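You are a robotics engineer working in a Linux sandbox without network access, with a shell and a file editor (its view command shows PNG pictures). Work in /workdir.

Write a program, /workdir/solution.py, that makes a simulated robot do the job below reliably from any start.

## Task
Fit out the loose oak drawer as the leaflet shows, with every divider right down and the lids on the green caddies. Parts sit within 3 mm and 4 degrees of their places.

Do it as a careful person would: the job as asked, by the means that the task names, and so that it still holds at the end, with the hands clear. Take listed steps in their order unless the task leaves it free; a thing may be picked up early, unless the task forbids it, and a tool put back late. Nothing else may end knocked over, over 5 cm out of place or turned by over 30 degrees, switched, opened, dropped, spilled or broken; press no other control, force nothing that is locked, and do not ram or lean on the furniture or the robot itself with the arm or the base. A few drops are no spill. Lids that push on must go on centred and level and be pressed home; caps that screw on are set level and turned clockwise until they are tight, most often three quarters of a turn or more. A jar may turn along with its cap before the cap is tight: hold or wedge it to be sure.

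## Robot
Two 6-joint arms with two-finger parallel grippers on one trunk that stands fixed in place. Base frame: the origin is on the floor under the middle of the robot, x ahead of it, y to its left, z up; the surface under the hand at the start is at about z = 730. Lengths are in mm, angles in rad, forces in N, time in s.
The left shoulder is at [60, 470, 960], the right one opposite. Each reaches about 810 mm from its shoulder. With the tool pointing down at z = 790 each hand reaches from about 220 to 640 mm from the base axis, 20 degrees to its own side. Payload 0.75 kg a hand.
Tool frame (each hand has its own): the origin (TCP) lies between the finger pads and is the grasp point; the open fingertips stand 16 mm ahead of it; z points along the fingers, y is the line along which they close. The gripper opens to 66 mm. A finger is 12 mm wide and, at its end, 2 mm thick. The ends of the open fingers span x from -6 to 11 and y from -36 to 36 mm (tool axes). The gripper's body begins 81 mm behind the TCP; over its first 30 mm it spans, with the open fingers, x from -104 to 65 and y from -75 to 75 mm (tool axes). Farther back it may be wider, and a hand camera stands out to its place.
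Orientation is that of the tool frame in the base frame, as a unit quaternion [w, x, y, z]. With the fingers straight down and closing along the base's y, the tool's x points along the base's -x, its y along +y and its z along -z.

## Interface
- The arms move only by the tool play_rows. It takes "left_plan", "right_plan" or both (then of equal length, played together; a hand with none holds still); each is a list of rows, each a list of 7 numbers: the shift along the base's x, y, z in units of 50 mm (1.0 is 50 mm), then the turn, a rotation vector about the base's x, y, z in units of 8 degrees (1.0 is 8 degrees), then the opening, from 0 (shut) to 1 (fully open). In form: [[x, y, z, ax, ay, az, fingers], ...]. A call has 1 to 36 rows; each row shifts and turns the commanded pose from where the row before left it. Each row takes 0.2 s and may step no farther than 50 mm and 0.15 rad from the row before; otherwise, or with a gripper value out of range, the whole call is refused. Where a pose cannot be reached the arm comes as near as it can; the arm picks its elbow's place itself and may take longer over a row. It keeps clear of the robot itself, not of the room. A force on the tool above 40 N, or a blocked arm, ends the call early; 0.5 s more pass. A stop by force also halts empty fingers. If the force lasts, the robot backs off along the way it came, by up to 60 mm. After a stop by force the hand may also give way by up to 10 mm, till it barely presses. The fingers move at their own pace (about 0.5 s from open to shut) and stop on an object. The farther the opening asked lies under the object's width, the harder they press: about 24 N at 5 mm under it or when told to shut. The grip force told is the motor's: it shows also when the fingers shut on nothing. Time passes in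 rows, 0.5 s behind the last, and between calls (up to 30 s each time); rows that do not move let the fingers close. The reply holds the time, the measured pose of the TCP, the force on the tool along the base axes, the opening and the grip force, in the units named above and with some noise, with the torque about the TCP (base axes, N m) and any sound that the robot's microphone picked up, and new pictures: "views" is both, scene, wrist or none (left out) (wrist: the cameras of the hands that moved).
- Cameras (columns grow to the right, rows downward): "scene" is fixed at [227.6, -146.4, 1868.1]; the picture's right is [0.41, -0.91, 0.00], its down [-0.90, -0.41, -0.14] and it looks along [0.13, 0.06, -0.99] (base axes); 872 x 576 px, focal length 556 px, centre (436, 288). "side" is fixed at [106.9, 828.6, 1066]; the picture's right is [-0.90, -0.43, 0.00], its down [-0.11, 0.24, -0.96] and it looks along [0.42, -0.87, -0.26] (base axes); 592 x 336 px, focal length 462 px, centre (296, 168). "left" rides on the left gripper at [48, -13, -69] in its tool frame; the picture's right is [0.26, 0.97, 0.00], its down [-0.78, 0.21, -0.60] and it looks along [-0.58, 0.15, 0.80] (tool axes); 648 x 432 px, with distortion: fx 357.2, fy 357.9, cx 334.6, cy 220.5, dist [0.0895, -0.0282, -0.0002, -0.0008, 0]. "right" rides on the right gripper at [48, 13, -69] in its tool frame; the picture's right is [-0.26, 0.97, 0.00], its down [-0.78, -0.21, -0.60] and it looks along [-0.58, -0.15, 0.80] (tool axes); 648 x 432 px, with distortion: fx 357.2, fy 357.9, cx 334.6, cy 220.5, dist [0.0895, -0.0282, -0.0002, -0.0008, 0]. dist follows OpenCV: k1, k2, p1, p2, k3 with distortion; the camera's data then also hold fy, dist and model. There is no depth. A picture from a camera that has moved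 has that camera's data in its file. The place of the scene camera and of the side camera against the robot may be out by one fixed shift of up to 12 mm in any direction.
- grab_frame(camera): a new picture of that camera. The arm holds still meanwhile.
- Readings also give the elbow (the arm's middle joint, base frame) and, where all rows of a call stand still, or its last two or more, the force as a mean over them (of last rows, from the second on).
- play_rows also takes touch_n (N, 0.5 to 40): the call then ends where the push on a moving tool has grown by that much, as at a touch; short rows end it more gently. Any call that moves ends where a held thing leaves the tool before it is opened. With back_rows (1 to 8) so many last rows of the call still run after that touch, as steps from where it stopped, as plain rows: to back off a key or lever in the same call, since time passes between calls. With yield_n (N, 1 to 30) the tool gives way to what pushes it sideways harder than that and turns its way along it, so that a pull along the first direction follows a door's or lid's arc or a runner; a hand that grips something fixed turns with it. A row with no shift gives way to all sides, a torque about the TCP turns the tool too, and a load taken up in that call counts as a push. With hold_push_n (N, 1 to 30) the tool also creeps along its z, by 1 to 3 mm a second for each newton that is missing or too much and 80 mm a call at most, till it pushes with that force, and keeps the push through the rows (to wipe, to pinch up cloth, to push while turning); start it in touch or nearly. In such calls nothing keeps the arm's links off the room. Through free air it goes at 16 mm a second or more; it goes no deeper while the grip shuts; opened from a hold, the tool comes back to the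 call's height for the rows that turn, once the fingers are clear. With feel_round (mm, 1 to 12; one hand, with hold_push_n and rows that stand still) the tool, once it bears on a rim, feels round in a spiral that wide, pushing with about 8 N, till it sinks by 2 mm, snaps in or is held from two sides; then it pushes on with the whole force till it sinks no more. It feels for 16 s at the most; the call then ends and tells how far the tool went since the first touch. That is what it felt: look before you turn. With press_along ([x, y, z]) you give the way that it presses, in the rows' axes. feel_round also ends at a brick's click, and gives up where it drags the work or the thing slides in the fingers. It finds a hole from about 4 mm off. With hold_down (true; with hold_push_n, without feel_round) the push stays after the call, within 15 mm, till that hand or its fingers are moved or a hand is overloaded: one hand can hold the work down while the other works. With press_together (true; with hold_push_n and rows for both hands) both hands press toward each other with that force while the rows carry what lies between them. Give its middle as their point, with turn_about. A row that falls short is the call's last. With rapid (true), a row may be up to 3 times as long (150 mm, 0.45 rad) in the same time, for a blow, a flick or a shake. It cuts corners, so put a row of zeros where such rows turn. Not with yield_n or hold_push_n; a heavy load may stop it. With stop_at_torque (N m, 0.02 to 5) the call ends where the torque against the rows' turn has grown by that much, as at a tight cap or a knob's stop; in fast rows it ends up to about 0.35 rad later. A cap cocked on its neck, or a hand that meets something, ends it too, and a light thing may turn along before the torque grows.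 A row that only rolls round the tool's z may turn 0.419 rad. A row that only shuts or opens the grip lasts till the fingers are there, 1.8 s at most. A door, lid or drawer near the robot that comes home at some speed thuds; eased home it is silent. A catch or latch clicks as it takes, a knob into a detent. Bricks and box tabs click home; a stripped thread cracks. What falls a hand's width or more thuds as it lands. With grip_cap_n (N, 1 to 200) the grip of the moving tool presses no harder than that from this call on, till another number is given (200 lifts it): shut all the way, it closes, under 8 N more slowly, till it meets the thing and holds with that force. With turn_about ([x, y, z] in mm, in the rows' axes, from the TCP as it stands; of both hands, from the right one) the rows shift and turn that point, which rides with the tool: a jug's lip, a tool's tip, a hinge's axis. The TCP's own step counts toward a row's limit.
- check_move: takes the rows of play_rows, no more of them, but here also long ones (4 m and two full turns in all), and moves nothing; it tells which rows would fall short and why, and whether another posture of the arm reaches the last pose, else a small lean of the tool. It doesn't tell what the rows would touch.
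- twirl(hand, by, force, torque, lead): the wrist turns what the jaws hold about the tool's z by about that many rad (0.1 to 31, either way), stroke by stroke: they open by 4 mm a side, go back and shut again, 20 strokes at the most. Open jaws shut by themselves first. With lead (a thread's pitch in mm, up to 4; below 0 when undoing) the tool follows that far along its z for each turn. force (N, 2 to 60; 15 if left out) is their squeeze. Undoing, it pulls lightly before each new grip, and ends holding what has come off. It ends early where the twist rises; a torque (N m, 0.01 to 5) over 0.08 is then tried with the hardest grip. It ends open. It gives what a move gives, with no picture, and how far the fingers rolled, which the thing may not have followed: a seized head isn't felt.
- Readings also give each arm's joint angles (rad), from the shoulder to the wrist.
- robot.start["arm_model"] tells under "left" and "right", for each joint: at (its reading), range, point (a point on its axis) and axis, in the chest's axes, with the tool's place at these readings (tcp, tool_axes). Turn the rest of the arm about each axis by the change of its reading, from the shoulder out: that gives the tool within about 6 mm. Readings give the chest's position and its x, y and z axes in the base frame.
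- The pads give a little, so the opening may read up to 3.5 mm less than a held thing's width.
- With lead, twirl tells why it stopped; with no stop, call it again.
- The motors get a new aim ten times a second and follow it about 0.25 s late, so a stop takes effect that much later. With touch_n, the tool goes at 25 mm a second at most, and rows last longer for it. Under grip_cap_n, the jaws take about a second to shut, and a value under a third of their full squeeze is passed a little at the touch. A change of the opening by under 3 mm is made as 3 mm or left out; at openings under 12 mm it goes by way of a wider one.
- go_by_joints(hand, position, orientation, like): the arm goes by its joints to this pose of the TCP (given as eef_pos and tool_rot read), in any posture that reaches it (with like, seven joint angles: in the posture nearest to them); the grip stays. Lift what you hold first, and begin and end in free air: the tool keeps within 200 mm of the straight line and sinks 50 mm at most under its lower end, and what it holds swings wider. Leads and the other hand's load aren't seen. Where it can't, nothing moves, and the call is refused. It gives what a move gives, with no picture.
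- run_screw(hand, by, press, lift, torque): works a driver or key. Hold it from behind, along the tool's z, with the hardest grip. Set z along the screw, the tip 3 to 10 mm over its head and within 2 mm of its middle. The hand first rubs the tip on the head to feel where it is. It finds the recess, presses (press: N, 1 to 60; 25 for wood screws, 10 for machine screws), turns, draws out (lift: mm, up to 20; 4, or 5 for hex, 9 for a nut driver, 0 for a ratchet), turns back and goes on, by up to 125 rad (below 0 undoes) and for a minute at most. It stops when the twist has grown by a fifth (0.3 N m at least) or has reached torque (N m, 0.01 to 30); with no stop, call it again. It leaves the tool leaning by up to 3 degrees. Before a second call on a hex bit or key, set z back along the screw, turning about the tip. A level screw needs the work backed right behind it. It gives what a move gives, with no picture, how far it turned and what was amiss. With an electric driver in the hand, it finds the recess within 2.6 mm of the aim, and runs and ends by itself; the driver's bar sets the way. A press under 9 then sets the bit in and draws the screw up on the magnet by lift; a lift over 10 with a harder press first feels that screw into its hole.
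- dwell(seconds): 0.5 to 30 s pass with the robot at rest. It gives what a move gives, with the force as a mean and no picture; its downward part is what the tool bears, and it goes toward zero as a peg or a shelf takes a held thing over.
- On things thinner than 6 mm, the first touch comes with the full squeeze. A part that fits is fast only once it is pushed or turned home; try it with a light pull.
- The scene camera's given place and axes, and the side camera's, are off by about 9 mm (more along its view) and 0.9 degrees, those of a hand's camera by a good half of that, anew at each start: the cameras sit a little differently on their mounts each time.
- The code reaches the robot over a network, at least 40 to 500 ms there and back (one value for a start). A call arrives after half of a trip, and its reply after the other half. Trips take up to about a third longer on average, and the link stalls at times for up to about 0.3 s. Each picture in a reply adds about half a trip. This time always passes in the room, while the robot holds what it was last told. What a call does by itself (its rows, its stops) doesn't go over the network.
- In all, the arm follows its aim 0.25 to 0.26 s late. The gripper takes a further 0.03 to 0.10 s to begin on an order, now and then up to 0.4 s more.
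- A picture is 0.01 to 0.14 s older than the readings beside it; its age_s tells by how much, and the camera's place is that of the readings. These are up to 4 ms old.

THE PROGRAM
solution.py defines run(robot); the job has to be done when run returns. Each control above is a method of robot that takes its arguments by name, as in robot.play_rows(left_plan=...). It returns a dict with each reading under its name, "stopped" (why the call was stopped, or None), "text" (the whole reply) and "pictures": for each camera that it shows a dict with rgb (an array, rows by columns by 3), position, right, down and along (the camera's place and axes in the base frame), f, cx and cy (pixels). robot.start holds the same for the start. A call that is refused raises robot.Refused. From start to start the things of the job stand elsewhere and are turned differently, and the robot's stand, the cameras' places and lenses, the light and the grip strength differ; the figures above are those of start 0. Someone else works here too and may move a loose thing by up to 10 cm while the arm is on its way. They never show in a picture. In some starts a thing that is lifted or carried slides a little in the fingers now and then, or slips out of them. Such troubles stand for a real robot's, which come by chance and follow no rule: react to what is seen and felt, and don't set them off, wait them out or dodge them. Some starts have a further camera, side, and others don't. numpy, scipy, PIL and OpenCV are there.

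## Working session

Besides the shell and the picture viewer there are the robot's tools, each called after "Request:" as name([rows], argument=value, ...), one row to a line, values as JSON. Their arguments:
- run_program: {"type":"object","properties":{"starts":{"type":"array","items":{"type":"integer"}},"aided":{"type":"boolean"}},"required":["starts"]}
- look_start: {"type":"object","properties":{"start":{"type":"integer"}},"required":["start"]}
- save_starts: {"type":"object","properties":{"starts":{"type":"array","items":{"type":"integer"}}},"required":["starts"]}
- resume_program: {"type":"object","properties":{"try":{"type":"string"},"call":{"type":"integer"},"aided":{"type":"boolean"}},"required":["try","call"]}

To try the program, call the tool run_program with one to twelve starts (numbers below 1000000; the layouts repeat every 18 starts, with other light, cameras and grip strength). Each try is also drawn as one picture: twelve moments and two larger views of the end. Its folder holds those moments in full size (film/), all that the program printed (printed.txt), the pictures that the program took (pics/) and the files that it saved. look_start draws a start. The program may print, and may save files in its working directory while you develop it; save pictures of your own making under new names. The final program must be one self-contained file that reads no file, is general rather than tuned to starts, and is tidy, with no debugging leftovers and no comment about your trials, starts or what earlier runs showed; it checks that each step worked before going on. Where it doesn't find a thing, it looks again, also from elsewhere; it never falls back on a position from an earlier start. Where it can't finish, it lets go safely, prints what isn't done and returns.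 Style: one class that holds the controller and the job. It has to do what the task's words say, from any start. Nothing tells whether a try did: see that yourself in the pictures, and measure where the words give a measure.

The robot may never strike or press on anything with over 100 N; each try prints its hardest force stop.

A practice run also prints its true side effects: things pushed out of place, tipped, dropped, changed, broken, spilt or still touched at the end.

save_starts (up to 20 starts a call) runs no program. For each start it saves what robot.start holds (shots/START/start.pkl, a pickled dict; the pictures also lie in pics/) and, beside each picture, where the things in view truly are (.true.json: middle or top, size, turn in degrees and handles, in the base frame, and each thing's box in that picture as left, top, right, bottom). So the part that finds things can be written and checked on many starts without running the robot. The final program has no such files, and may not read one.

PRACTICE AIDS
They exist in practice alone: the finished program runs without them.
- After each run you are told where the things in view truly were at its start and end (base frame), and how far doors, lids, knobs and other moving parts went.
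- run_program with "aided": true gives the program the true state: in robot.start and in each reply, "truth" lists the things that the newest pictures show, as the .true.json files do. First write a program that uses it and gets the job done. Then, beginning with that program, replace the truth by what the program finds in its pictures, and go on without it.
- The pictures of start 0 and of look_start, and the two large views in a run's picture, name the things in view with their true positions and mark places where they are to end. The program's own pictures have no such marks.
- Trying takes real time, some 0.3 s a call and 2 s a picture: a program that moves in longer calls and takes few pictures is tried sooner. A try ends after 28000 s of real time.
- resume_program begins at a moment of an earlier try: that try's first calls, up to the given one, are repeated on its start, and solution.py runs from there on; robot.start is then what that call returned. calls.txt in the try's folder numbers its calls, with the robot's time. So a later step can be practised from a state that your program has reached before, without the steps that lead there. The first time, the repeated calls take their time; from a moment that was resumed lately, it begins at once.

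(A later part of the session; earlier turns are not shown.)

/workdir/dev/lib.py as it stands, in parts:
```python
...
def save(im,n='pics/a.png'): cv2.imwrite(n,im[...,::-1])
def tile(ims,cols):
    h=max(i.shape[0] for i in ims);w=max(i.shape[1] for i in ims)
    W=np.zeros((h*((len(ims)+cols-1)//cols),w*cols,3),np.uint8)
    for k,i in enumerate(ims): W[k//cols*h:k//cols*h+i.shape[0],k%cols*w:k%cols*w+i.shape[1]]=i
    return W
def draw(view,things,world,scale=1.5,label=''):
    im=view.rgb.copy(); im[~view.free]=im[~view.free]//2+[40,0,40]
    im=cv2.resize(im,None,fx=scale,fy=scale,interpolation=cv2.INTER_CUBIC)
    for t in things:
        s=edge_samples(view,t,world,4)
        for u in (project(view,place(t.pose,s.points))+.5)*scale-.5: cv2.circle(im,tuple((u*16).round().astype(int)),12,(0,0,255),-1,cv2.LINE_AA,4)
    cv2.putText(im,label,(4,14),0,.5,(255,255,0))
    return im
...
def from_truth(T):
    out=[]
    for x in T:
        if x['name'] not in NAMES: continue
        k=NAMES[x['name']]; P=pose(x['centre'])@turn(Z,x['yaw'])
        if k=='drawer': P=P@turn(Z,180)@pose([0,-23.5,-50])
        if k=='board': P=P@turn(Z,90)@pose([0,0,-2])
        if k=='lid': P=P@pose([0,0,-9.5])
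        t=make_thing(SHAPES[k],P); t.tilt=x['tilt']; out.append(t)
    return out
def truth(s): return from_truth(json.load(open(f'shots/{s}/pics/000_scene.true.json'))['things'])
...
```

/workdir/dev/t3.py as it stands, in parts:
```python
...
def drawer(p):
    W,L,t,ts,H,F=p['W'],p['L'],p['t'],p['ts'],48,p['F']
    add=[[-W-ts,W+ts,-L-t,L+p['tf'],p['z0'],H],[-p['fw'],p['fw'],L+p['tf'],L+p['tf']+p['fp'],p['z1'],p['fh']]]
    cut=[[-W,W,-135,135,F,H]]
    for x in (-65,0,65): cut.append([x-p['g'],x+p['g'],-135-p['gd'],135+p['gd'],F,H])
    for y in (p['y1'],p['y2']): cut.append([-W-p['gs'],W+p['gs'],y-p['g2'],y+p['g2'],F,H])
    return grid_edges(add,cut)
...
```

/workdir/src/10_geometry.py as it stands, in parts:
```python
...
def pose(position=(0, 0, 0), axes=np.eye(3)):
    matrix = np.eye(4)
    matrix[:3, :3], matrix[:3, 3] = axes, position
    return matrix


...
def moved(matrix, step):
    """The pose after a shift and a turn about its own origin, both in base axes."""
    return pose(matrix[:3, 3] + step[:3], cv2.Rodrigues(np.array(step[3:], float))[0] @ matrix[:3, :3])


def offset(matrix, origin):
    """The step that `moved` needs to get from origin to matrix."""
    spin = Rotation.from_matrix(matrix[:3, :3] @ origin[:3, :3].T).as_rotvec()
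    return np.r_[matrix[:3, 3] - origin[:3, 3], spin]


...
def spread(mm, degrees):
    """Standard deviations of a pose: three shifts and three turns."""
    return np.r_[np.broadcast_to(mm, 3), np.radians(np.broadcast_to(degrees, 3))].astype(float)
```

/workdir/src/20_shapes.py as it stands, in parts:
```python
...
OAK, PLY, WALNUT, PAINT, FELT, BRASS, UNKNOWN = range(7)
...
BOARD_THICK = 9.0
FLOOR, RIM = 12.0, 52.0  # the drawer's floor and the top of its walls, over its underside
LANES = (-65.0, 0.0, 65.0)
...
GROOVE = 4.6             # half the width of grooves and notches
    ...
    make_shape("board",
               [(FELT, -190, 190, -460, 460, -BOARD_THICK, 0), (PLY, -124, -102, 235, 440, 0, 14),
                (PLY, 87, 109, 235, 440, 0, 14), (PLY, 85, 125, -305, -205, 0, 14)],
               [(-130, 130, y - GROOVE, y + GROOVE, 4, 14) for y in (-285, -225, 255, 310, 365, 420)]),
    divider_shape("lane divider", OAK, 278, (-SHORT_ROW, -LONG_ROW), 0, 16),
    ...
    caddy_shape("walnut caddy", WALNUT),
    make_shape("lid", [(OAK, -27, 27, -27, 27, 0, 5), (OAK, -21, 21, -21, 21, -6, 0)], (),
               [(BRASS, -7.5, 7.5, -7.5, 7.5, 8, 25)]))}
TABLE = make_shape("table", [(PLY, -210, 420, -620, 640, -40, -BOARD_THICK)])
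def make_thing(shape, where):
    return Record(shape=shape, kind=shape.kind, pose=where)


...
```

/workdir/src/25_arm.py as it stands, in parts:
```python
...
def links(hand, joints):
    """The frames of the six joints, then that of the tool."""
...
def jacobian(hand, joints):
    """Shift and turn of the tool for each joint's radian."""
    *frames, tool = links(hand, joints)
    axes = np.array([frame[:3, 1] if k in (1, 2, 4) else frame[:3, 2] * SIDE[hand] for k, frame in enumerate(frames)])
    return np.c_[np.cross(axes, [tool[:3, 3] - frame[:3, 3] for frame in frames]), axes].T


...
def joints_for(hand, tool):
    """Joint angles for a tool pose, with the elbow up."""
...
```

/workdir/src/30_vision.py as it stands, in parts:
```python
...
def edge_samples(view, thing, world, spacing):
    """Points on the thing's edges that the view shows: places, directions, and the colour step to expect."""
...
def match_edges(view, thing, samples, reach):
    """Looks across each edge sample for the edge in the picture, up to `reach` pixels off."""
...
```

View /workdir/start0/pics/000_scene.png

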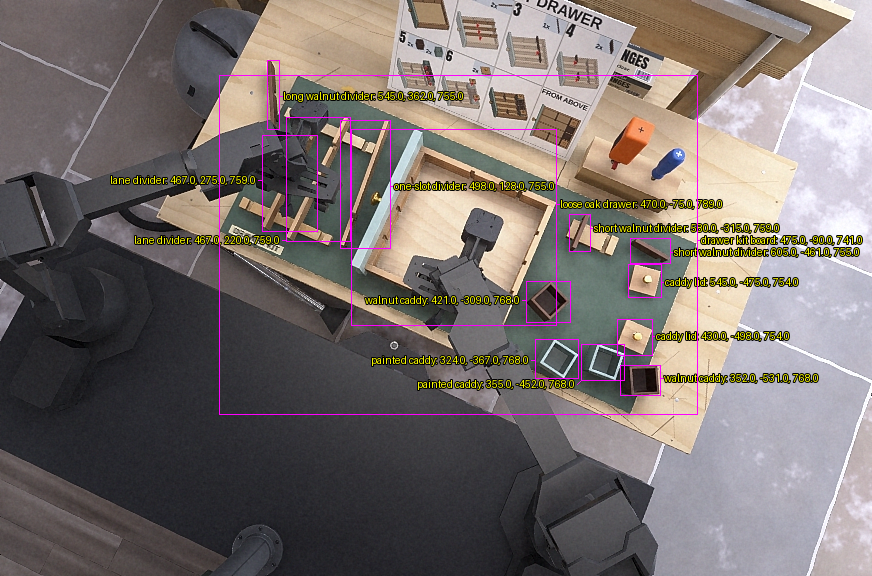

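```bash
cd /workdir && cat shots/0/pics/000_scene.true.json | python3 -c "
import json,sys
d=json.load(sys.stdin)
for k in d:
    if k!='things': print(k,d[k])
for t in d['things']: print(t)
"; cat dev/t9.py dev/t8.py; ls runs/*; cat dev/e4.py
```

```text
time_s 0.0
{'name': 'lane divider', 'centre': [467.0, 275.0, 759.0], 'size': [278.0, 8.0, 32.0], 'yaw': 0.0, 'tilt': 0, 'foot_top_z': [743.0, 775.0], 'box': [262, 135, 317, 231]}
{'name': 'one-slot divider', 'centre': [498.0, 128.0, 755.0], 'size': [278.0, 8.0, 32.0], 'yaw': -174.0, 'tilt': 0, 'foot_top_z': [739.0, 771.0], 'box': [340, 120, 390, 248]}
{'name': 'lane divider', 'centre': [467.0, 220.0, 759.0], 'size': [278.0, 8.0, 32.0], 'yaw': 0.0, 'tilt': 0, 'foot_top_z': [743.0, 775.0], 'box': [286, 117, 350, 241]}
{'name': 'long walnut divider', 'centre': [545.0, 362.0, 755.0], 'size': [260.0, 8.0, 32.0], 'yaw': -150.0, 'tilt': 0, 'foot_top_z': [739.0, 771.0], 'box': [267, 60, 279, 129]}
{'name': 'short walnut divider', 'centre': [580.0, -315.0, 759.0], 'size': [75.0, 8.0, 32.0], 'yaw': 0.0, 'tilt': 0, 'foot_top_z': [743.0, 775.0], 'box': [569, 214, 590, 251]}
{'name': 'short walnut divider', 'centre': [605.0, -461.0, 755.0], 'size': [75.0, 8.0, 32.0], 'yaw': -97.0, 'tilt': 0, 'foot_top_z': [739.0, 771.0], 'box': [630, 238, 670, 263]}
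{'name': 'painted caddy', 'centre': [355.0, -452.0, 768.0], 'size': [54.0, 54.0, 58.0], 'yaw': -87.0, 'tilt': 0, 'foot_top_z': [739.0, 797.0], 'box': [581, 344, 624, 380]}
{'name': 'walnut caddy', 'centre': [352.0, -531.0, 768.0], 'size': [54.0, 54.0, 58.0], 'yaw': 116.0, 'tilt': 0, 'foot_top_z': [739.0, 797.0], 'box': [620, 365, 660, 395]}
{'name': 'walnut caddy', 'centre': [421.0, -309.0, 768.0], 'size': [54.0, 54.0, 58.0], 'yaw': 156.0, 'tilt': 0, 'foot_top_z': [739.0, 797.0], 'box': [526, 281, 570, 322]}
{'name': 'painted caddy', 'centre': [324.0, -367.0, 768.0], 'size': [54.0, 54.0, 58.0], 'yaw': -99.0, 'tilt': 0, 'foot_top_z': [739.0, 797.0], 'box': [535, 339, 578, 378]}
{'name': 'caddy lid', 'centre': [430.0, -498.0, 754.0], 'size': [54.0, 54.0, 31.0], 'yaw': -90.0, 'tilt': 0, 'foot_top_z': [739.0, 770.0], 'box': [617, 319, 652, 355]}
{'name': 'caddy lid', 'centre': [545.0, -475.0, 754.0], 'size': [54.0, 54.0, 31.0], 'yaw': -82.0, 'tilt': 0, 'foot_top_z': [739.0, 770.0], 'box': [628, 264, 661, 297]}
{'name': 'loose oak drawer', 'centre': [470.0, -75.0, 789.0], 'size': [294.0, 341.0, 100.0], 'yaw': 180.0, 'tilt': 0, 'foot_top_z': [739.0, 839.0], 'box': [351, 129, 556, 325]}
{'name': 'drawer kit board', 'centre': [475.0, -90.0, 741.0], 'size': [920.0, 380.0, 23.0], 'yaw': -90.0, 'tilt': 0, 'foot_top_z': [730.0, 753.0], 'box': [219, 75, 697, 414]}
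exec(open('dev/lib.py').read())
import time
ims=[]; out=[]
for run,s,tag in (('003_start14',14,'cal'),('003_start2',2,'cal'),('005_start14',14,'parts')):
  W=truth(s); board=[t for t in W if t.kind=='board'][0]; drawer=[t for t in W if t.kind=='drawer'][0]
  drawer.pose[1,3]=round((drawer.pose[1,3]+23.5)/25)*25-23.5+0.3
  world=W+[make_thing(TABLE,board.pose)]
  for h in SIDE:
    P=[(p,e) for c,p,e in pics(run,tag) if c==h]
    V=[make_view(p) for p,e in P]
    M0=inverse(toolread(P[0][1]['rep'],h))@V[0].pose
    if tag=='cal': 
        M=find_mount(V[:4],M0,66); print(run,h,M0[:3,3],M[:3,3],find_mount(V[4:8],M0,66)[:3,3])
        globals()['M'+h+str(s)]=M
    else: M=globals()['M'+h+str(s)]
    res=[]
    for k,((p,e),v) in enumerate(zip(P,V)):
        T=toolread(e['rep'],h); v.pose=T@M
        cover(v,[place(T,f) for f in finger_hulls(66)],5)
        t=time.time(); aim(v,world,8); balance(v,world)
        fit([v],W,world,[(v,spread(10,2))],(20,14,10,8,6,4,3,2,2))
        a=sum(x.agree*x.seen for x in W)/sum(x.seen for x in W); res.append(a)
        if k==2 and len(ims)<4: ims.append(draw(v,W,world,1.4))
        out.append(dict(run=run,s=s,h=h,v=v,T=T,M=M,a=a,e=dict(cmd=e['cmd'],rep={k:x for k,x in e['rep'].items() if k!='pictures'})))
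    print(np.array(res),time.time()-t,v.gain)
    if tag=='cal':
      for p,e in [(p,e) for c,p,e in pics(run,'fing') if c==h and s==2][2:3]:
        v=make_view(p); v.pose=M; cover(v,finger_hulls(8),5); ims.append(draw(v,[],[],1.4))
for o in out: o['v'].image=None
pickle.dump(out,open('dev/cal2.pkl','wb'))
save(tile(ims,2))
exec(open('dev/lib.py').read())
import time
W=truth(14); board=[t for t in W if t.kind=='board'][0]; drawer=[t for t in W if t.kind=='drawer'][0]
parts=[t for t in W if t not in (board,drawer)] if 0 else W[:12]
world=W+[make_thing(TABLE,board.pose)]
v=make_view(pics('003_start14','scene')[0][1])
t=time.time()
fit([v],[board,drawer],world,[(v,spread(10,1))],(20,20,12,8,6,4,3,2))
fit([v],W,world,[(v,spread(10,1))]+[(p,spread([1,1,.3],[.2,.2,1])) for p in parts],(3,3,2,2))
print(time.time()-t,[(t.kind,t.seen,round(t.agree,2)) for t in W])
save(draw(v,W,world,3)[480:1400,350:2400])
runs/002_start0:
calls.txt
film
film.png
log.pkl
pics
printed.txt
solution.py

runs/003_start14:
calls.txt
film
film.png
log.pkl
pics
printed.txt
solution.py

runs/003_start2:
calls.txt
film
film.png
log.pkl
pics
printed.txt
solution.py

runs/004_start2:
calls.txt
film
film.png
log.pkl
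out.txt
pics
printed.txt
solution.py

runs/005_start14:
calls.txt
film
film.png
log.pkl
out.txt
pics
printed.txt
solution.py
def lookat(b,h,tgt,dist,yaw,tilt=0,roll=0,tag=''):
    R=Rz(yaw)@Rx(roll)@Ry(tilt)@DOWN
    look=R@[-0.42,0,0.9]; look/=np.linalg.norm(look)
    p=np.array(tgt)-look*dist-R@[48,0,-69]
    if reach(h,p,R)>595 or p[2]<835: return
    b.go(h,p,R,hold=2,views='wrist',tag=tag)
def run(robot):
    b=Bot(robot)
    import sys; sys.stdout=open('out.txt','w')
    park={'left':[250,480,1050],'right':[250,-480,1050]}
    # the right gripper, seen by the left camera
    b.go('left',[300,330,1000],DOWN)
    for yaw,g in ((0,1),(90,1),(180-45,.12),(0,.12),(90,.12)):
        b.go('right',[330,-70,1000],Rz(yaw)@DOWN,g=g,hold=3)
        b.go('left',[330,150,1020],Rz(-90)@Ry(-60)@DOWN,hold=2,views='both',tag='grip')
    b.go('left',[300,330,1000],DOWN)
    b.go('right',[330,-300,1000],DOWN,g=1)
    for tgt in ([580,-275,760],[635,-220,755],[571,-356,755],[495,-372,770],[486,-211,770],[387,-380,755]):
        for yaw,tilt in ((0,0),(50,-10),(-50,-10),(90,-15)):
            lookat(b,'right',tgt,175,yaw,tilt,tag='parts')
    b.go('right',park['right'],DOWN)
    for tgt in ([540,320,760],[420,320,760],[468,430,760],[468,190,780]):
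        for yaw,tilt in ((0,0),(70,-10),(-60,-10),(-90,-15)):
            lookat(b,'left',tgt,220,yaw,tilt,tag='parts')
    b.save(); sys.stdout.flush()
```

```bash
cd /workdir && cat > dev/t10.py <<'E'
exec(open('dev/lib.py').read())
C=pickle.load(open('dev/cal2.pkl','rb'))
print(len(C))
ims=[]
for k,o in enumerate(C):
    if o['run']=='005_start14':
        im=cv2.resize(o['v'].rgb,None,fx=.5,fy=.5,interpolation=cv2.INTER_AREA); cv2.putText(im,'%d %.2f'%(k,o['a']),(4,14),0,.5,(255,255,0)); ims.append(im)
save(tile(ims,6))
E
python3 dev/t10.py
```

```text
123
```

View /workdir/pics/a.png

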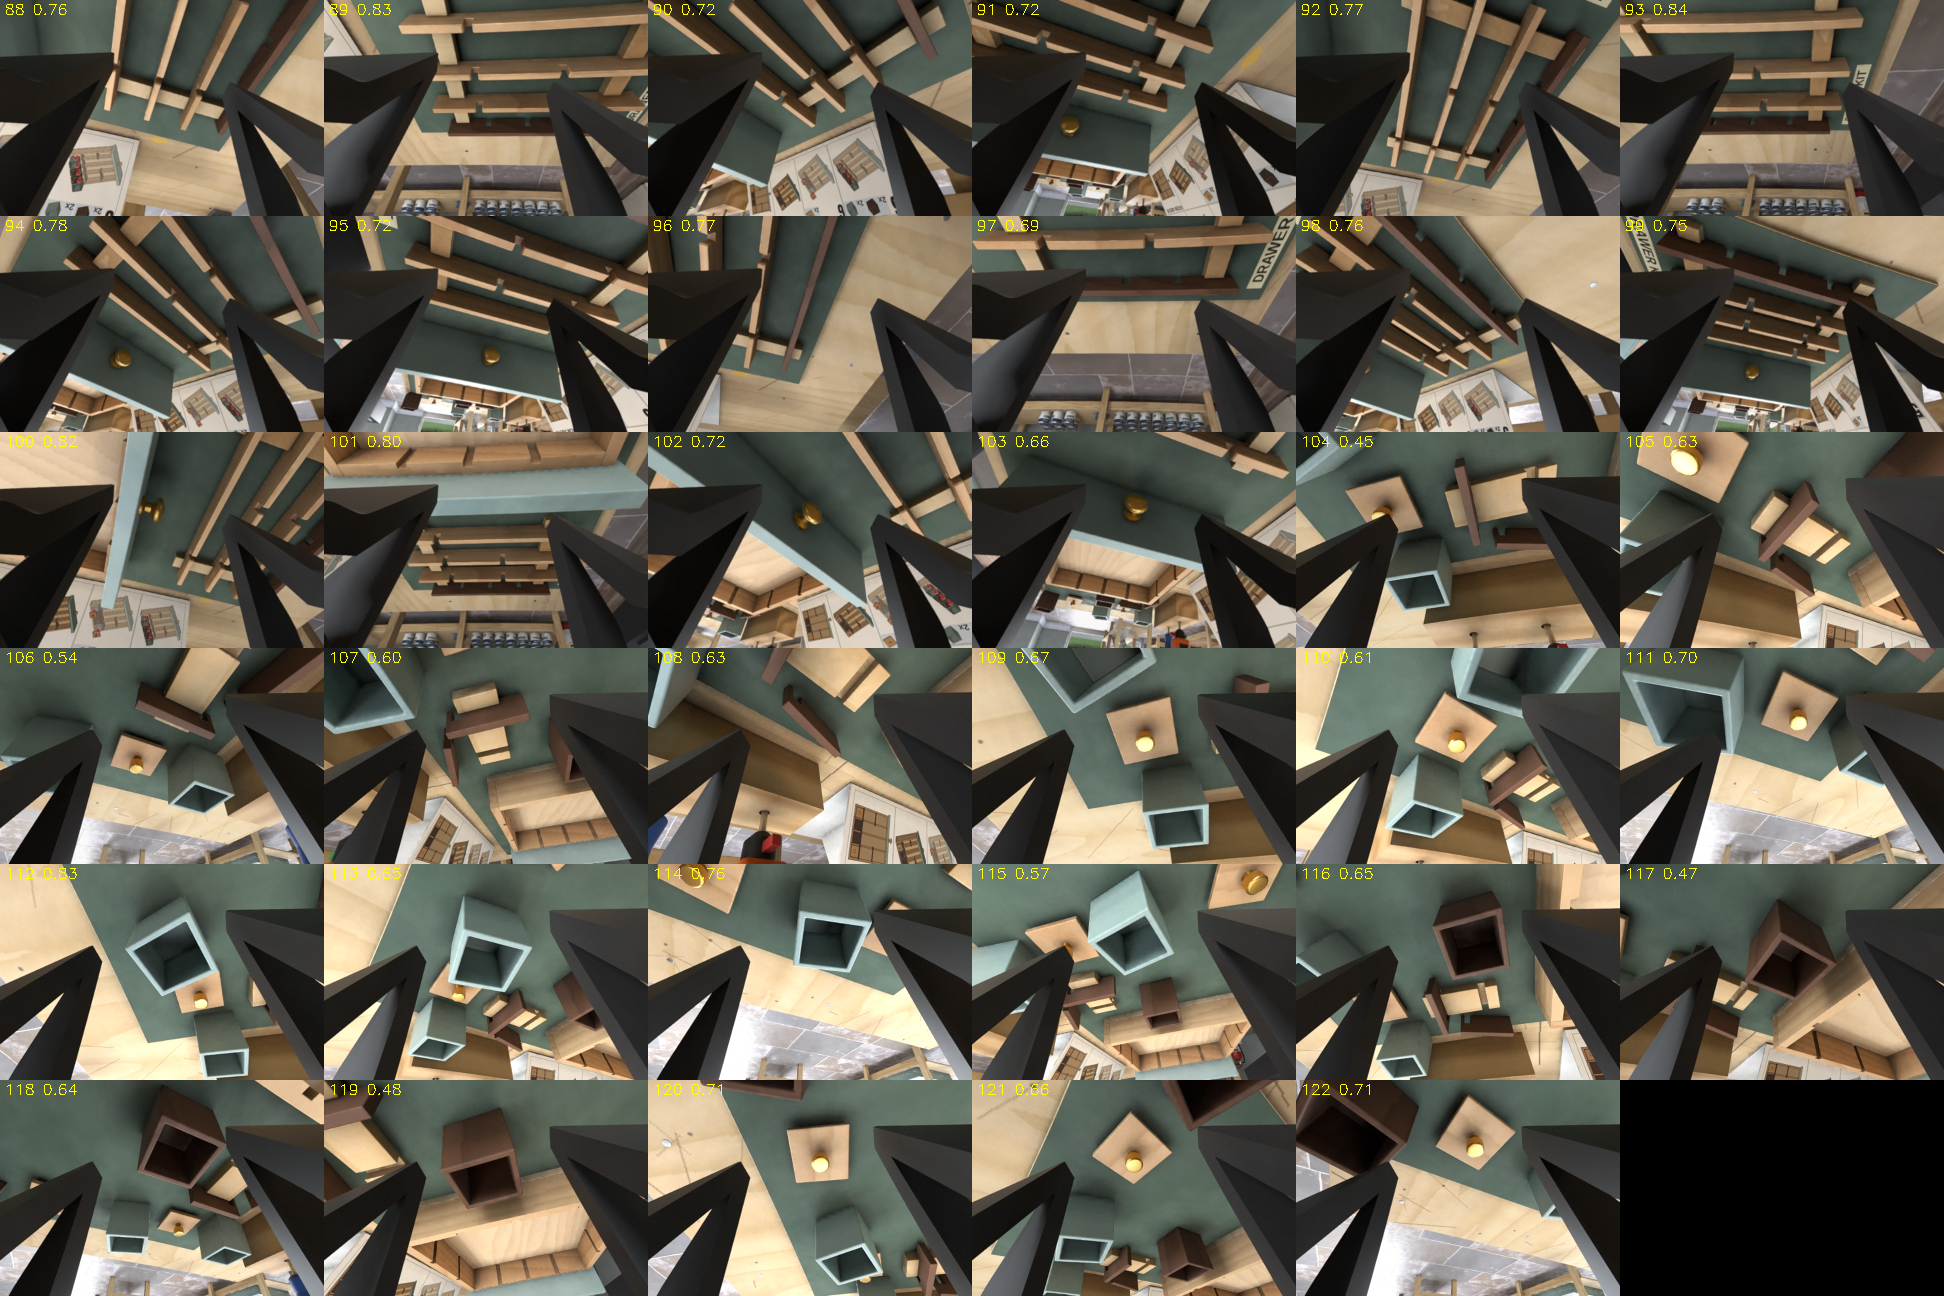

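```bash
cd /workdir && cat > dev/bundle.py <<'E'
# generic bundle adjustment of tick coordinates
def bundle(groups, reaches, fixed=(), sym={}, spacing=5, tickprior=3.0):
    """groups: list of (views, things, world). Adjusts views, things and ticks of shapes."""
    shapes={t.kind:t.shape for _,things,_ in groups for t in things}
    idx={}; n=0; orig={}
    for k,sh in shapes.items():
        if not hasattr(sh,'boxes0'): sh.boxes0=sh.boxes.copy(); sh.edges0=sh.edges.copy(); sh.ticks0=[np.unique(sh.edges[:,:,a]) for a in range(3)]; sh.ticks=[t.copy() for t in sh.ticks0]
        for a in range(3):
            for j,t in enumerate(sh.ticks0[a]): idx[k,a,j]=n; n+=1
    nt=n; slot={}
    items=[]
    for views,things,_ in groups:
        for it in list(views)+list(things):
            if id(it) not in slot: slot[id(it)]=n; n+=6; items.append(it); it.origin=getattr(it,'origin',it.pose)
    for reach in reaches:
        blocks=[]
        for views,things,world in groups:
            for v in views:
                for t in things:
                    s=edge_samples(v,t,world,spacing)
                    if len(s.points)<3: continue
                    m=match_edges(v,t,s,reach); sh=t.shape
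                    cols=np.zeros((len(m.error),15),int); J=np.zeros((len(m.error),15))
                    for q,(it,sg) in enumerate(((t,1),(v,-1))):
                        J[:,6*q:6*q+6]=sg*np.c_[m.lever,np.cross(m.points-it.pose[:3,3],m.lever)]; cols[:,6*q:6*q+6]=slot[id(it)]+np.arange(6)
                    loc=m.lever@t.pose[:3,:3]
                    for a in range(3):
                        j=np.abs(s.points[:,a,None]-sh.ticks[a]).argmin(1)
                        cols[:,12+a]=idx[t.kind,a,0]+j; J[:,12+a]=loc[:,a]*(np.abs(s.along[:,a])<.5)
                    blocks.append((cols,J,m.error,m.weight))
        import scipy.sparse as sp
        cols,J,err,w=[np.concatenate(x) for x in zip(*blocks)]
        A=sp.csr_matrix((J.ravel(),cols.ravel(),np.arange(0,J.size+1,15)),shape=(len(err),n))
        P=np.zeros((n,n)); g=np.zeros(n)
        for (k,a,j),i in idx.items():
            sh=shapes[k]; t0=sh.ticks0[a][j]; d=sh.ticks[a][j]-t0
            p=1e4 if (k,a,t0) in fixed else tickprior**-2
            P[i,i]+=p; g[i]-=p*d
        for it in items:
            i=slot[id(it)]; p=it.doubt**-2.; P[i:i+6,i:i+6]+=np.diag(p); g[i:i+6]-=p*offset(it.pose,it.origin)
        step=np.zeros(n)
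        for width in (.6,.4,.3):
            tr=w/(1+((err-A@step)/(width*reach))**2)**2
            N=(A.T@sp.diags(tr)@A).toarray()+P
            step=np.linalg.solve(N,A.T@(tr*err)+g)
        for it in items: it.pose=moved(it.pose,step[slot[id(it)]:slot[id(it)]+6])
        for k,sh in shapes.items():
            for a in range(3):
                sh.ticks[a]=np.maximum.accumulate(sh.ticks[a]+step[idx[k,a,0]:idx[k,a,0]+len(sh.ticks[a])])+1e-4*np.arange(len(sh.ticks[a]))
                sh.boxes[:,:,a]=sh.boxes0[:,:,a]+np.interp(sh.boxes0[:,:,a],sh.ticks0[a],sh.ticks[a]-sh.ticks0[a])
                sh.edges[:,:,a]=np.interp(sh.edges0[:,:,a],sh.ticks0[a],sh.ticks[a])
            sh.bounds=np.array([sh.boxes[:,0].min(0),sh.boxes[:,1].max(0)])
        r=err-A@step
        print(reach,len(err),'med',np.median(np.abs(r[w>.5])).round(3),'in1',np.mean(np.abs(r[w>.5])<1).round(2),flush=True)
    sd=np.sqrt(np.diag(np.linalg.inv(N)))
    for k,sh in shapes.items():
        print(k)
        for a in range(3): print('  ','xyz'[a],' '.join('%g>%.2f(%.2f)'%(t0,t,sd[idx[k,a,j]]) for j,(t0,t) in enumerate(zip(sh.ticks0[a],sh.ticks[a]))))
E
cat > dev/t11.py <<'E'
exec(open('dev/lib.py').read()); exec(open('dev/bundle.py').read())
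C=pickle.load(open('dev/cal2.pkl','rb'))
groups=[]
for s in (14,2):
    W=truth(s); board=[t for t in W if t.kind=='board'][0]; drawer=[t for t in W if t.kind=='drawer'][0]
    drawer.pose[1,3]=round((drawer.pose[1,3]+23.5)/25)*25-23.5+0.3
    world=W+[make_thing(TABLE,board.pose)]
    for t in W: t.doubt=spread([.3,.3,.05],[.03,.03,.3]) if t.tilt==0 else spread(3,10)
    for t in (board,drawer): t.doubt=spread([.3,.3,.05],[.01,.01,.05])
    V=[]
    for o in C:
        if o['s']==s and (o['run']=='005_start14' or len(V)<22 and o['a']>.6):
            v=o['v']; v.image=cv2.GaussianBlur(v.rgb.astype(np.float32),(0,0),.6); v.doubt=spread(10,2); V.append(v)
    groups.append((V,W,world))
bundle(groups,(7,6,5,4,3,3,2,2,2),fixed={('board',2,0),('lane divider',0,-139),('lane divider',0,139),('drawer',1,-135)},spacing=8)
V,W,world=groups[0]
save(tile([draw(V[k],W,world,1.5) for k in (3,23,33,38,43,52)],2))
E
time python3 dev/t11.py
```

```text
7 41995 med 0.217 in1 0.88
6 41947 med 0.19 in1 0.91
5 42040 med 0.18 in1 0.91
4 42979 med 0.167 in1 0.92
3 43166 med 0.173 in1 0.92
3 43024 med 0.169 in1 0.92
2 43217 med 0.158 in1 0.94
2 43058 med 0.157 in1 0.94
2 43244 med 0.157 in1 0.94
lane divider
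   x -139>-139.00(0.01) -34.6>-34.87(0.14) -25.4>-26.05(0.14) 69.4>68.89(0.15) 78.6>77.87(0.15) 139>139.00(0.01)
   y -4>-3.80(0.34) 4>4.21(0.34)
   z -16>-15.26(0.13) 0>-0.49(0.15) 16>15.75(0.12)
one-slot divider
   x -139>-138.85(0.29) 69.4>68.84(0.28) 78.6>77.75(0.29) 139>138.84(0.32)
   y -4>-3.81(0.34) 4>4.24(0.34)
   z -16>-15.13(0.14) 0>-0.36(0.24) 16>15.77(0.12)
long divider
   x -130>-129.78(0.36) -69.6>-69.97(0.40) -60.4>-60.85(0.43) -4.6>-5.15(0.40) 4.6>4.27(0.39) 60.4>59.61(0.49) 69.6>69.31(0.44) 130>129.09(0.43)
   y -4>-3.82(0.44) 4>3.96(0.44)
   z -16>-15.15(0.23) 0>1.03(0.26) 16>15.76(0.13)
short divider
   x -37.5>-37.20(0.19) 22.9>22.57(0.23) 32.1>32.30(0.23) 37.5>37.12(0.19)
   y -4>-3.82(0.17) 4>3.84(0.17)
   z -16>-15.64(0.15) 0>0.64(0.25) 16>15.68(0.12)
green caddy
   x -27>-26.78(0.20) -22>-22.23(0.20) 22>22.08(0.20) 27>26.72(0.20)
   y -27>-26.83(0.20) -22>-22.18(0.20) 22>22.11(0.19) 27>26.68(0.19)
   z -29>-28.12(0.17) -24>-23.54(0.30) 29>28.57(0.12)
walnut caddy
   x -27>-26.52(0.17) -22>-22.20(0.18) 22>22.32(0.18) 27>26.56(0.18)
   y -27>-26.71(0.19) -22>-22.24(0.19) 22>22.05(0.18) 27>26.59(0.18)
   z -29>-28.50(0.17) -24>-23.75(0.31) 29>28.58(0.12)
lid
   x -27>-26.84(0.19) -21>-18.28(0.51) 21>25.73(0.22) 27>26.91(0.18)
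   y -27>-26.78(0.18) -21>-20.97(0.54) 21>26.82(0.19) 27>26.83(0.18)
   z -6>-6.00(3.00) 0>7.14(0.12) 5>7.14(0.12)
drawer
   x -147>-146.95(0.24) -138>-138.20(0.23) -131>-131.27(0.25) -126>-126.27(0.23) -69.6>-69.73(0.24) -60.4>-60.62(0.23) -4.6>-4.61(0.24) 4.6>4.39(0.24) 60.4>60.38(0.25) 69.6>69.39(0.24) 126>126.03(0.23) 131>131.01(0.25) 138>137.99(0.24) 147>145.92(0.28)
   y -147>-147.07(0.05) -140>-140.00(0.09) -135>-135.00(0.01) -78.6>-78.43(0.12) -69.4>-69.43(0.12) 25.4>25.66(0.13) 34.6>34.71(0.14) 135>135.32(0.16) 140>140.08(0.18) 147>147.10(0.16) 165>164.94(0.17)
   z 0>0.79(0.14) 12>10.34(0.11) 52>54.79(0.11) 100>99.59(0.12)
board
   x -190>-189.13(0.25) -124>-126.03(0.25) -102>-104.29(0.25) 85>90.05(0.24) 87>90.05(0.24) 109>110.77(0.25) 125>129.72(0.24) 190>188.58(0.26)
   y -460>-458.84(0.26) -305>-304.93(0.23) -289.6>-289.96(0.24) -280.4>-280.13(0.25) -229.6>-229.84(0.24) -220.4>-220.22(0.24) -205>-205.17(0.24) 235>235.20(0.32) 250.4>250.13(0.34) 259.6>260.11(0.34) 305.4>305.17(0.36) 314.6>315.12(0.37) 360.4>360.21(0.38) 369.6>370.01(0.39) 415.4>415.25(0.41) 424.6>424.84(0.46) 440>440.02(0.41) 460>459.04(0.40)
   z -9>-9.92(0.25) 0>-0.00(0.01) 4>3.66(0.19) 14>13.83(0.09)
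real	0m29.900s
user	0m29.761s
sys	0m0.428s
```

View /workdir/pics/a.png

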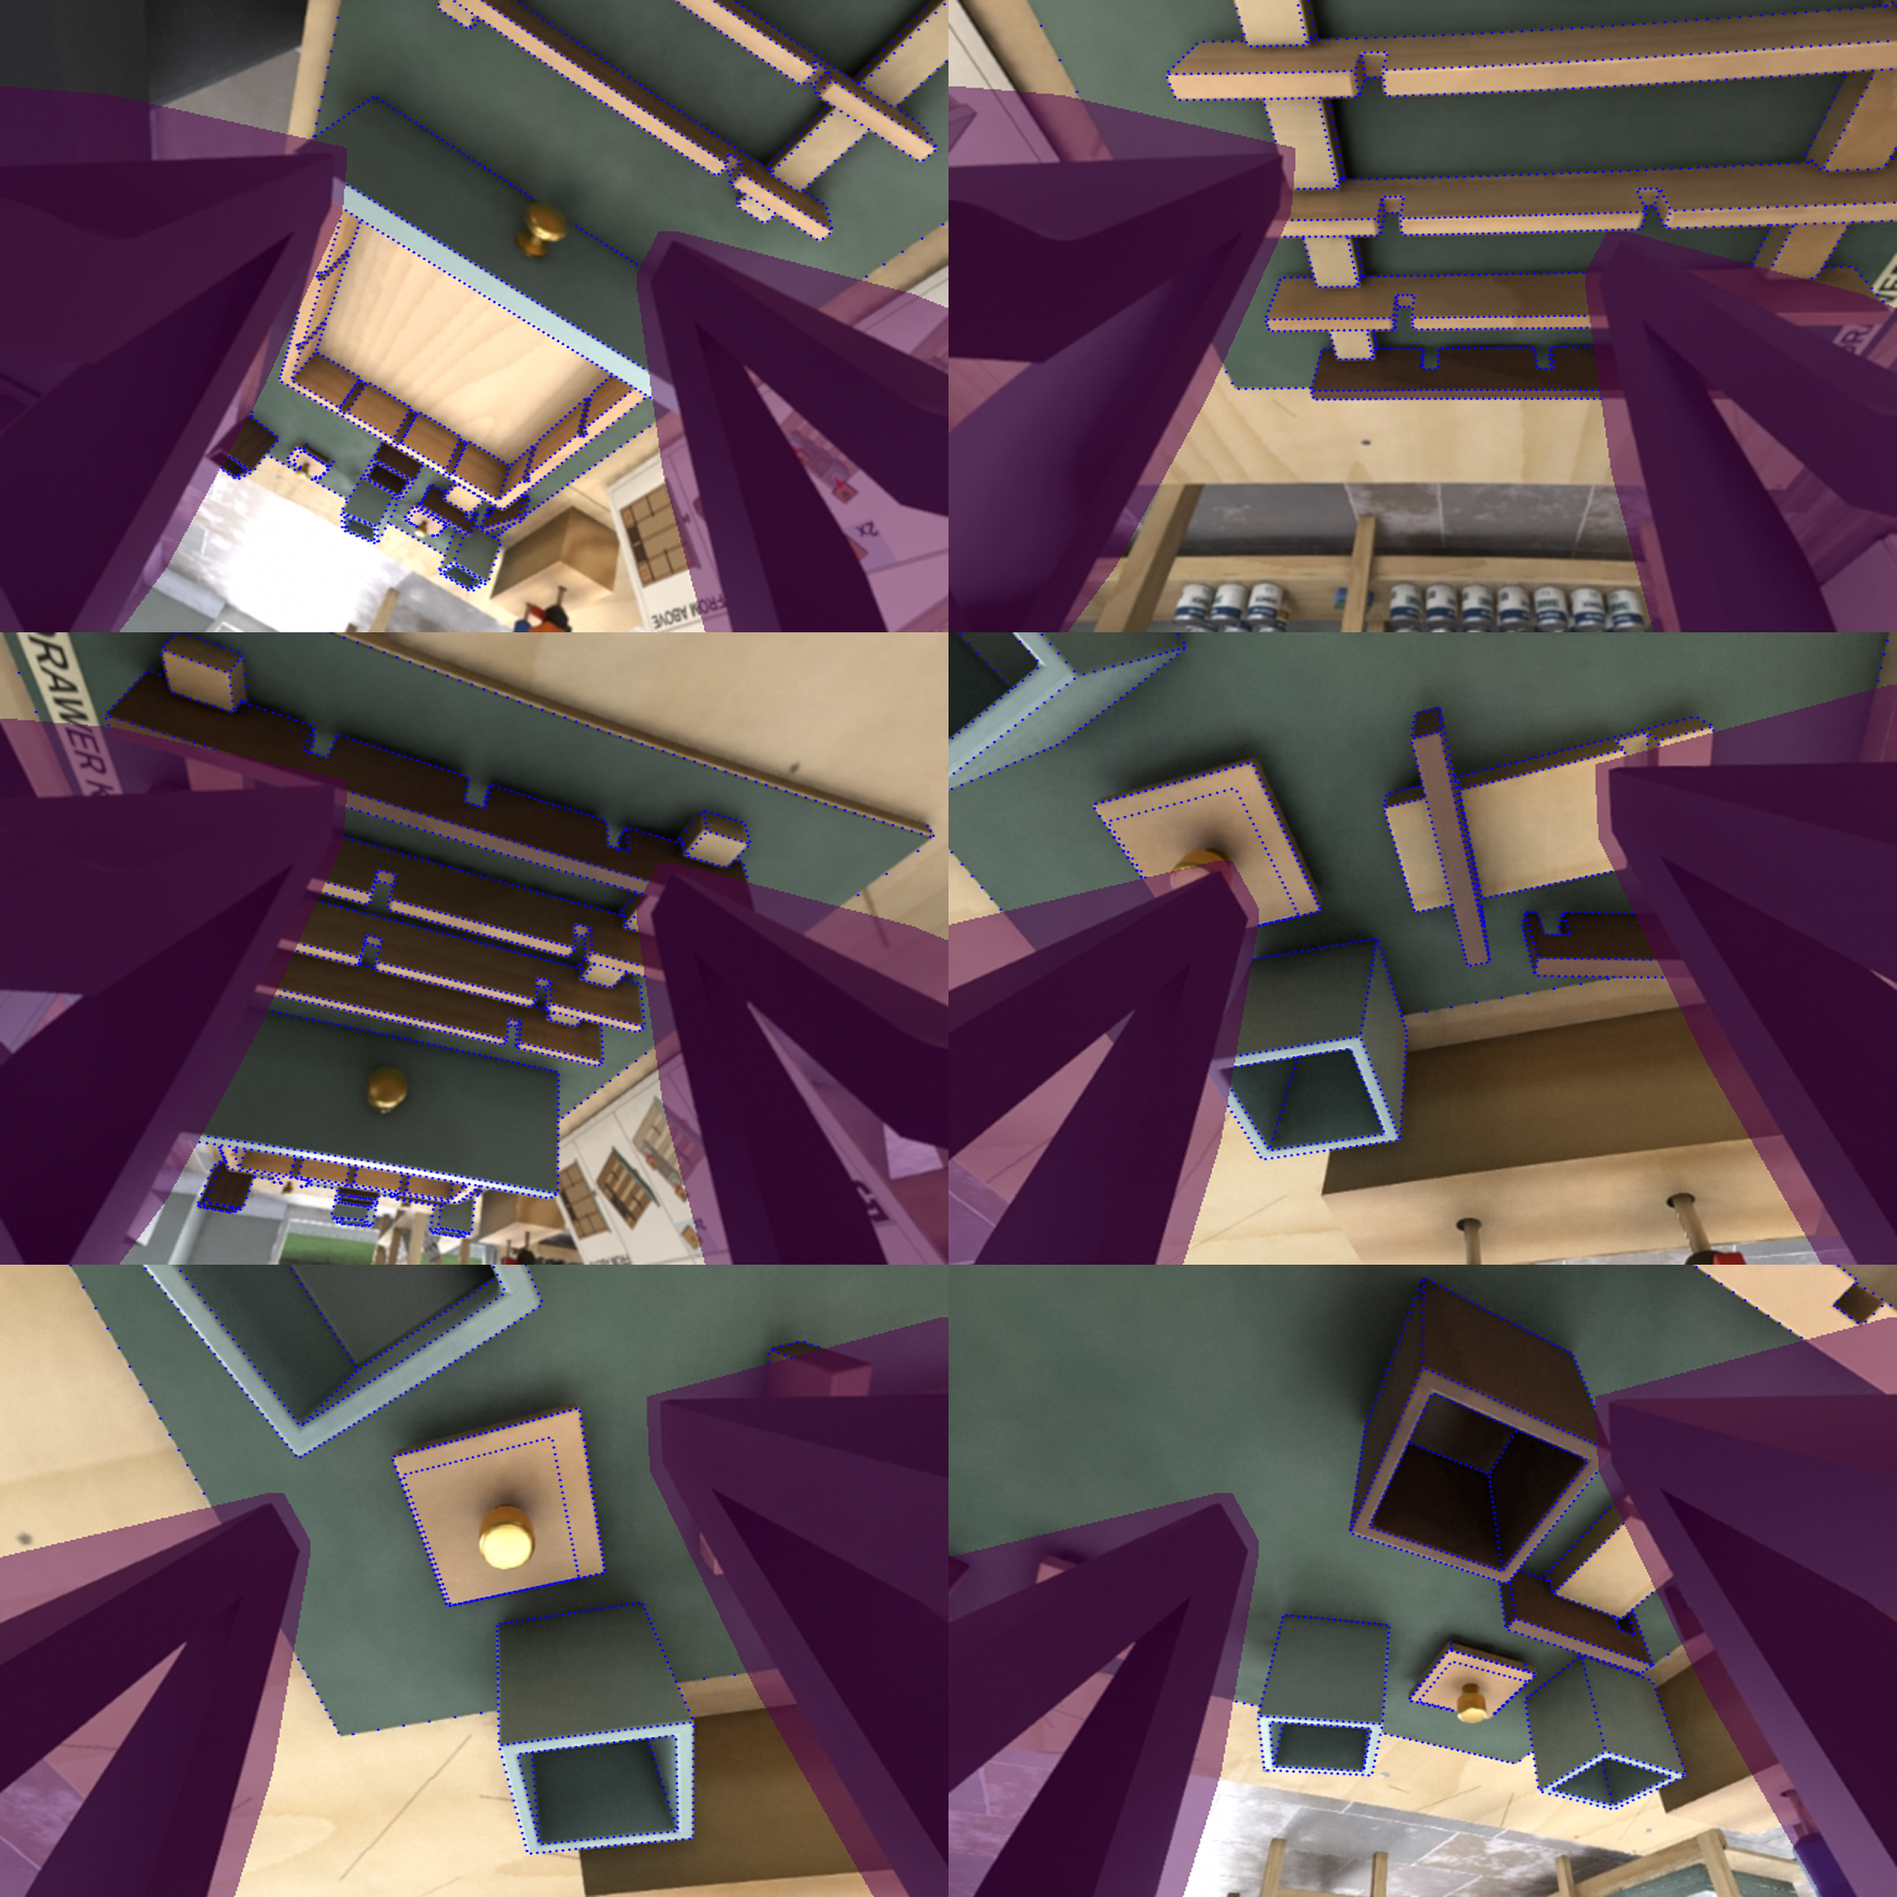

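```bash
cd /workdir && python3 - <<'E'
import re
p='src/20_shapes.py'; s=open(p).read()
s=s.replace("FLOOR, RIM = 12.0, 52.0","FLOOR, RIM = 10.0, 55.0")
s=s.replace("""[(FELT, -190, 190, -460, 460, -BOARD_THICK, 0), (PLY, -124, -102, 235, 440, 0, 14),
                (PLY, 87, 109, 235, 440, 0, 14), (PLY, 85, 125, -305, -205, 0, 14)],
               [(-130, 130, y - GROOVE, y + GROOVE, 4, 14) for y""","""[(FELT, -189, 189, -459, 459, -BOARD_THICK, 0), (PLY, -126, -104, 235, 440, 0, 14),
                (PLY, 89, 111, 235, 440, 0, 14), (PLY, 90, 130, -305, -205, 0, 14)],
               [(-130, 130, y - 5, y + 5, 4, 14) for y""")
s=s.replace("""(OAK, -21, 21, -21, 21, -6, 0)], (),
               [(BRASS, -7.5, 7.5, -7.5, 7.5, 8, 25)]""","""(OAK, -21, 21, -21, 21, -8, 0)], (),
               [(BRASS, -7.5, 7.5, -7.5, 7.5, 5, 23)]""")
open(p,'w').write(s)
p='dev/lib.py'; s=open(p).read()
s=s.replace("pose([0,0,-9.5])","pose([0,0,-7.5])")
open(p,'w').write(s)
E
cat > dev/t12.py <<'E'
exec(open('dev/lib.py').read())
C=pickle.load(open('dev/cal2.pkl','rb'))
for s in (14,2):
    W=truth(s); board=[t for t in W if t.kind=='board'][0]; drawer=[t for t in W if t.kind=='drawer'][0]
    drawer.pose[1,3]=round((drawer.pose[1,3]+23.5)/25)*25-23.5+0.3
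    world=W+[make_thing(TABLE,board.pose)]
    for o in C:
        if o['s']==s:
            v=o['v']; v.image=cv2.GaussianBlur(v.rgb.astype(np.float32),(0,0),.6)
            fit([v],W,world,[(v,spread(10,2))],(8,6,4,3,2,2))
            o['a']=sum(x.agree*x.seen for x in W)/sum(x.seen for x in W); v.image=None
print(np.array([o['a'] for o in C]))
pickle.dump(C,open('dev/cal3.pkl','wb'))
E
time python3 dev/t12.py
cat > dev/t13.py <<'E'
exec(open('dev/lib.py').read())
from scipy.optimize import least_squares
C=[o for o in pickle.load(open('dev/cal3.pkl','rb')) if o['a']>.6]
def grav(h,q):
    fr=links(h,q); J=jacobian(h,q)
    ms=[(1,.5,fr[1]@[30,0,150,1]),(2,.8,fr[2]@[0,0,0,1]),(2,.4,fr[2]@[0,0,150,1]),(3,.4,fr[3]@[0,0,0,1]),(5,.8,fr[5]@[-10,0,80,1])]
    tau=np.zeros(6)
    for j in range(6):
        for k,m,p in ms:
            if k>=j: tau[j]+=np.cross((p[:3]-fr[j][:3,3])/1000,[0,0,-9.81*m])@J[3:,j]
    return tau
for s in (14,2):
  for h in SIDE:
    D=[o for o in C if o['s']==s and o['h']==h]
    for o in D:
        o['q']=joints_for(h,o['T']); o['tau']=grav(h,o['q']); o['lag']=o['q']-joints_for(h,pose(o['e']['cmd'][0],o['e']['cmd'][1]))
    for mode in ('off','off+sag','off+sag+play','off+sag+play+base','off+gain'):
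        def res(p,raw=False):
            out=[]
            for o in D:
                q=o['q']+p[:6]
                if 'sag' in mode: q=q+p[12:18]*o['tau']
                if 'gain' in mode: q=q+p[12:18]*o['q']
                if 'play' in mode: q=q+p[18:24]*np.tanh(o['lag']/.004)
                T=links(h,q)[-1]@o['M']@moved(np.eye(4),p[6:12]*[100,100,100,1,1,1])
                if 'base' in mode: T=moved(T,np.r_[p[24:27]*100,0,0,0])
                out.append(offset(T,o['v'].pose)*[1,1,1,200,200,200])
            return np.array(out) if raw else np.r_[np.ravel(out),p/.05*.5]
        r=least_squares(res,np.zeros(27),loss='soft_l1'); R=res(r.x,1)
        print(s,h,len(D),mode,'rms',np.sqrt((R**2).mean(0))*[1,1,1,.286,.286,.286],'\n     ',(r.x*1000).round().astype(int))
E
time python3 dev/t13.py
```

```text
[0.85 0.91 0.89 0.9  0.89 0.78 0.82 0.9  0.85 0.85 0.87 0.83 0.86 0.94 0.87 0.97 0.79 0.91 0.84 0.88 0.87 0.81 0.87 0.87 0.91 0.94 0.91 0.86 0.83 0.89 0.9  0.79 0.9  0.86 0.87 0.82 0.89 0.83 0.96
 0.91 0.88 0.83 0.91 0.83 0.91 0.85 0.81 0.91 0.92 0.94 0.83 0.94 0.89 0.95 0.89 0.93 0.92 0.88 0.86 0.87 0.93 0.95 0.88 0.91 0.91 0.91 0.89 0.88 0.93 0.92 0.95 0.92 0.87 0.94 0.93 0.86 0.87 0.89
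 0.93 0.91 0.89 0.97 0.89 0.84 0.97 0.83 0.92 0.97 0.86 0.89 0.84 0.89 0.86 0.94 0.86 0.88 0.87 0.91 0.83 0.83 0.87 0.86 0.88 0.89 0.81 0.86 0.86 0.77 0.81 0.74 0.77 0.81 0.87 0.78 0.87 0.84 0.74
 0.78 0.77 0.73 0.82 0.79 0.73]
14 left 38 off rms [0.99 0.79 0.99 0.14 0.13 0.07] 
      [-13  -9   6  41  -7  13  -9 -27  22  -1  12  -2   0   0   0   0   0   0   0   0   0   0   0   0   0   0   0]
14 left 38 off+sag rms [0.92 0.77 1.   0.13 0.15 0.07] 
      [-13 -10   2  41  -6  13  -9 -27  24  -2  12  -2   0   0   1  13  -2  -6   0   0   0   0   0   0   0   0   0]
14 left 38 off+sag+play rms [1.   0.64 0.95 0.13 0.15 0.08] 
      [-14 -11   3  41  -5  13  -9 -26  23  -2  11  -2   0   0   1  12  -3   0  -1   1   0  -1  -2  -1   0   0   0]
14 left 38 off+sag+play+base rms [0.58 0.43 0.88 0.12 0.13 0.07] 
      [-12  -6  12  42  -2  15 -15 -16  20  -1  12  -1   0   0  -4   1  -1  33   1   1   0  -1  -1   0 -16  23 -11]
14 left 38 off+gain rms [0.73 0.43 1.01 0.14 0.15 0.11] 
      [-17 -11  13  41   3  13 -10 -30  34  -1  11  -1   5  -2  -4  -7  -5   0   0   0   0   0   0   0   0   0   0]
14 right 41 off rms [1.15 1.48 1.6  0.17 0.26 0.11] 
      [-10   9 -17  10  35 -24 -12  -7  24   6  12 -14   0   0   0   0   0   0   0   0   0   0   0   0   0   0   0]
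14 right 41 off+sag rms [1.11 1.49 1.29 0.19 0.26 0.08] 
      [-10  21 -20  10  32 -24 -12  -1  15   5  12 -14   0  -1   1  -4   1  73   0   0   0   0   0   0   0   0   0]
14 right 41 off+sag+play rms [1.1  1.48 1.27 0.19 0.26 0.07] 
      [-10  20 -18  11  32 -24 -13  -1  14   5  12 -14   0  -1   0  -6   2  69   0   0  -1   0   0   1   0   0   0]
14 right 41 off+sag+play+base rms [0.79 0.34 1.24 0.15 0.23 0.07] 
      [ -4  -6   8  11  27 -21 -12 -13  16   4  10 -12   0   0  -1   0  -3  17   0   0   0   0   0   1  62   1  -6]
14 right 41 off+gain rms [0.99 0.86 1.31 0.18 0.27 0.16] 
      [ -5  15 -26  11  27 -24 -16  -4   9   5  11 -13  -8  -4   4   0   5  -1   0   0   0   0   0   0   0   0   0]
2 left 22 off rms [0.81 1.71 0.89 0.13 0.11 0.12] 
      [ 10  18 -28 -52  47 -30  15   6  31   4 -12  17   0   0   0   0   0   0   0   0   0   0   0   0   0   0   0]
2 left 22 off+sag rms [0.65 1.49 0.68 0.17 0.13 0.08] 
      [ 10  22  17 -52  49 -31  16   0  35   4 -12  17   0   0 -12  -8   5 166   0   0   0   0   0   0   0   0   0]
2 left 22 off+sag+play rms [0.68 1.37 0.6  0.15 0.13 0.09] 
      [ 11  20  14 -53  50 -30  14  -1  41   5 -13  17   0   0 -11  -7   3 170   1  -1  -2   1  -2   2   0   0   0]
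2 left 22 off+sag+play+base rms [0.35 0.29 0.45 0.07 0.09 0.05] 
      [ 16  -1  -6 -52  39 -26  11 -18  34   3 -12  15   0   0   1  12   9  41   0   0  -1   0  -1   0  67 -26  13]
2 left 22 off+gain rms [0.42 0.83 0.59 0.17 0.14 0.23] 
      [ 20  22 -49 -51  27 -32  19   3  14   3 -11  17 -12   3  12   2  13  -2   0   0   0   0   0   0   0   0   0]
2 right 22 off rms [0.82 1.84 1.43 0.11 0.13 0.09] 
      [  8  22 -28 -55  56  23  13   3  33   2 -15   9   0   0   0   0   0   0   0   0   0   0   0   0   0   0   0]
2 right 22 off+sag rms [0.84 1.69 0.9  0.17 0.19 0.07] 
      [  8  36 -35 -55  53  23  14   7  21   2 -16   8   0  -1   2 -15  -1  39   0   0   0   0   0   0   0   0   0]
2 right 22 off+sag+play rms [0.82 1.7  0.78 0.17 0.18 0.07] 
      [  8  37 -29 -57  53  24  16   6  22   3 -15   8   0  -1   0 -15   1  40   1   0   1   2  -1   1   0   0   0]
2 right 22 off+sag+play+base rms [0.46 0.46 0.6  0.05 0.13 0.06] 
      [ 14   4  -6 -56  53  25  13 -17  23   1 -16  11   0   0   0  -1   5  23   1   0   2   1   0   0  61  36 -21]
2 right 22 off+gain rms [0.59 0.87 0.86 0.17 0.22 0.16] 
      [ 24  35 -49 -55  29  22   7  13 -15   0 -17  10 -17  -1  13   7  16  -3   0   0   0   0   0   0   0   0   0]
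real	0m18.324s
user	0m18.032s
sys	0m0.460s

real	0m32.918s
user	0m32.899s
sys	0m0.118s
```

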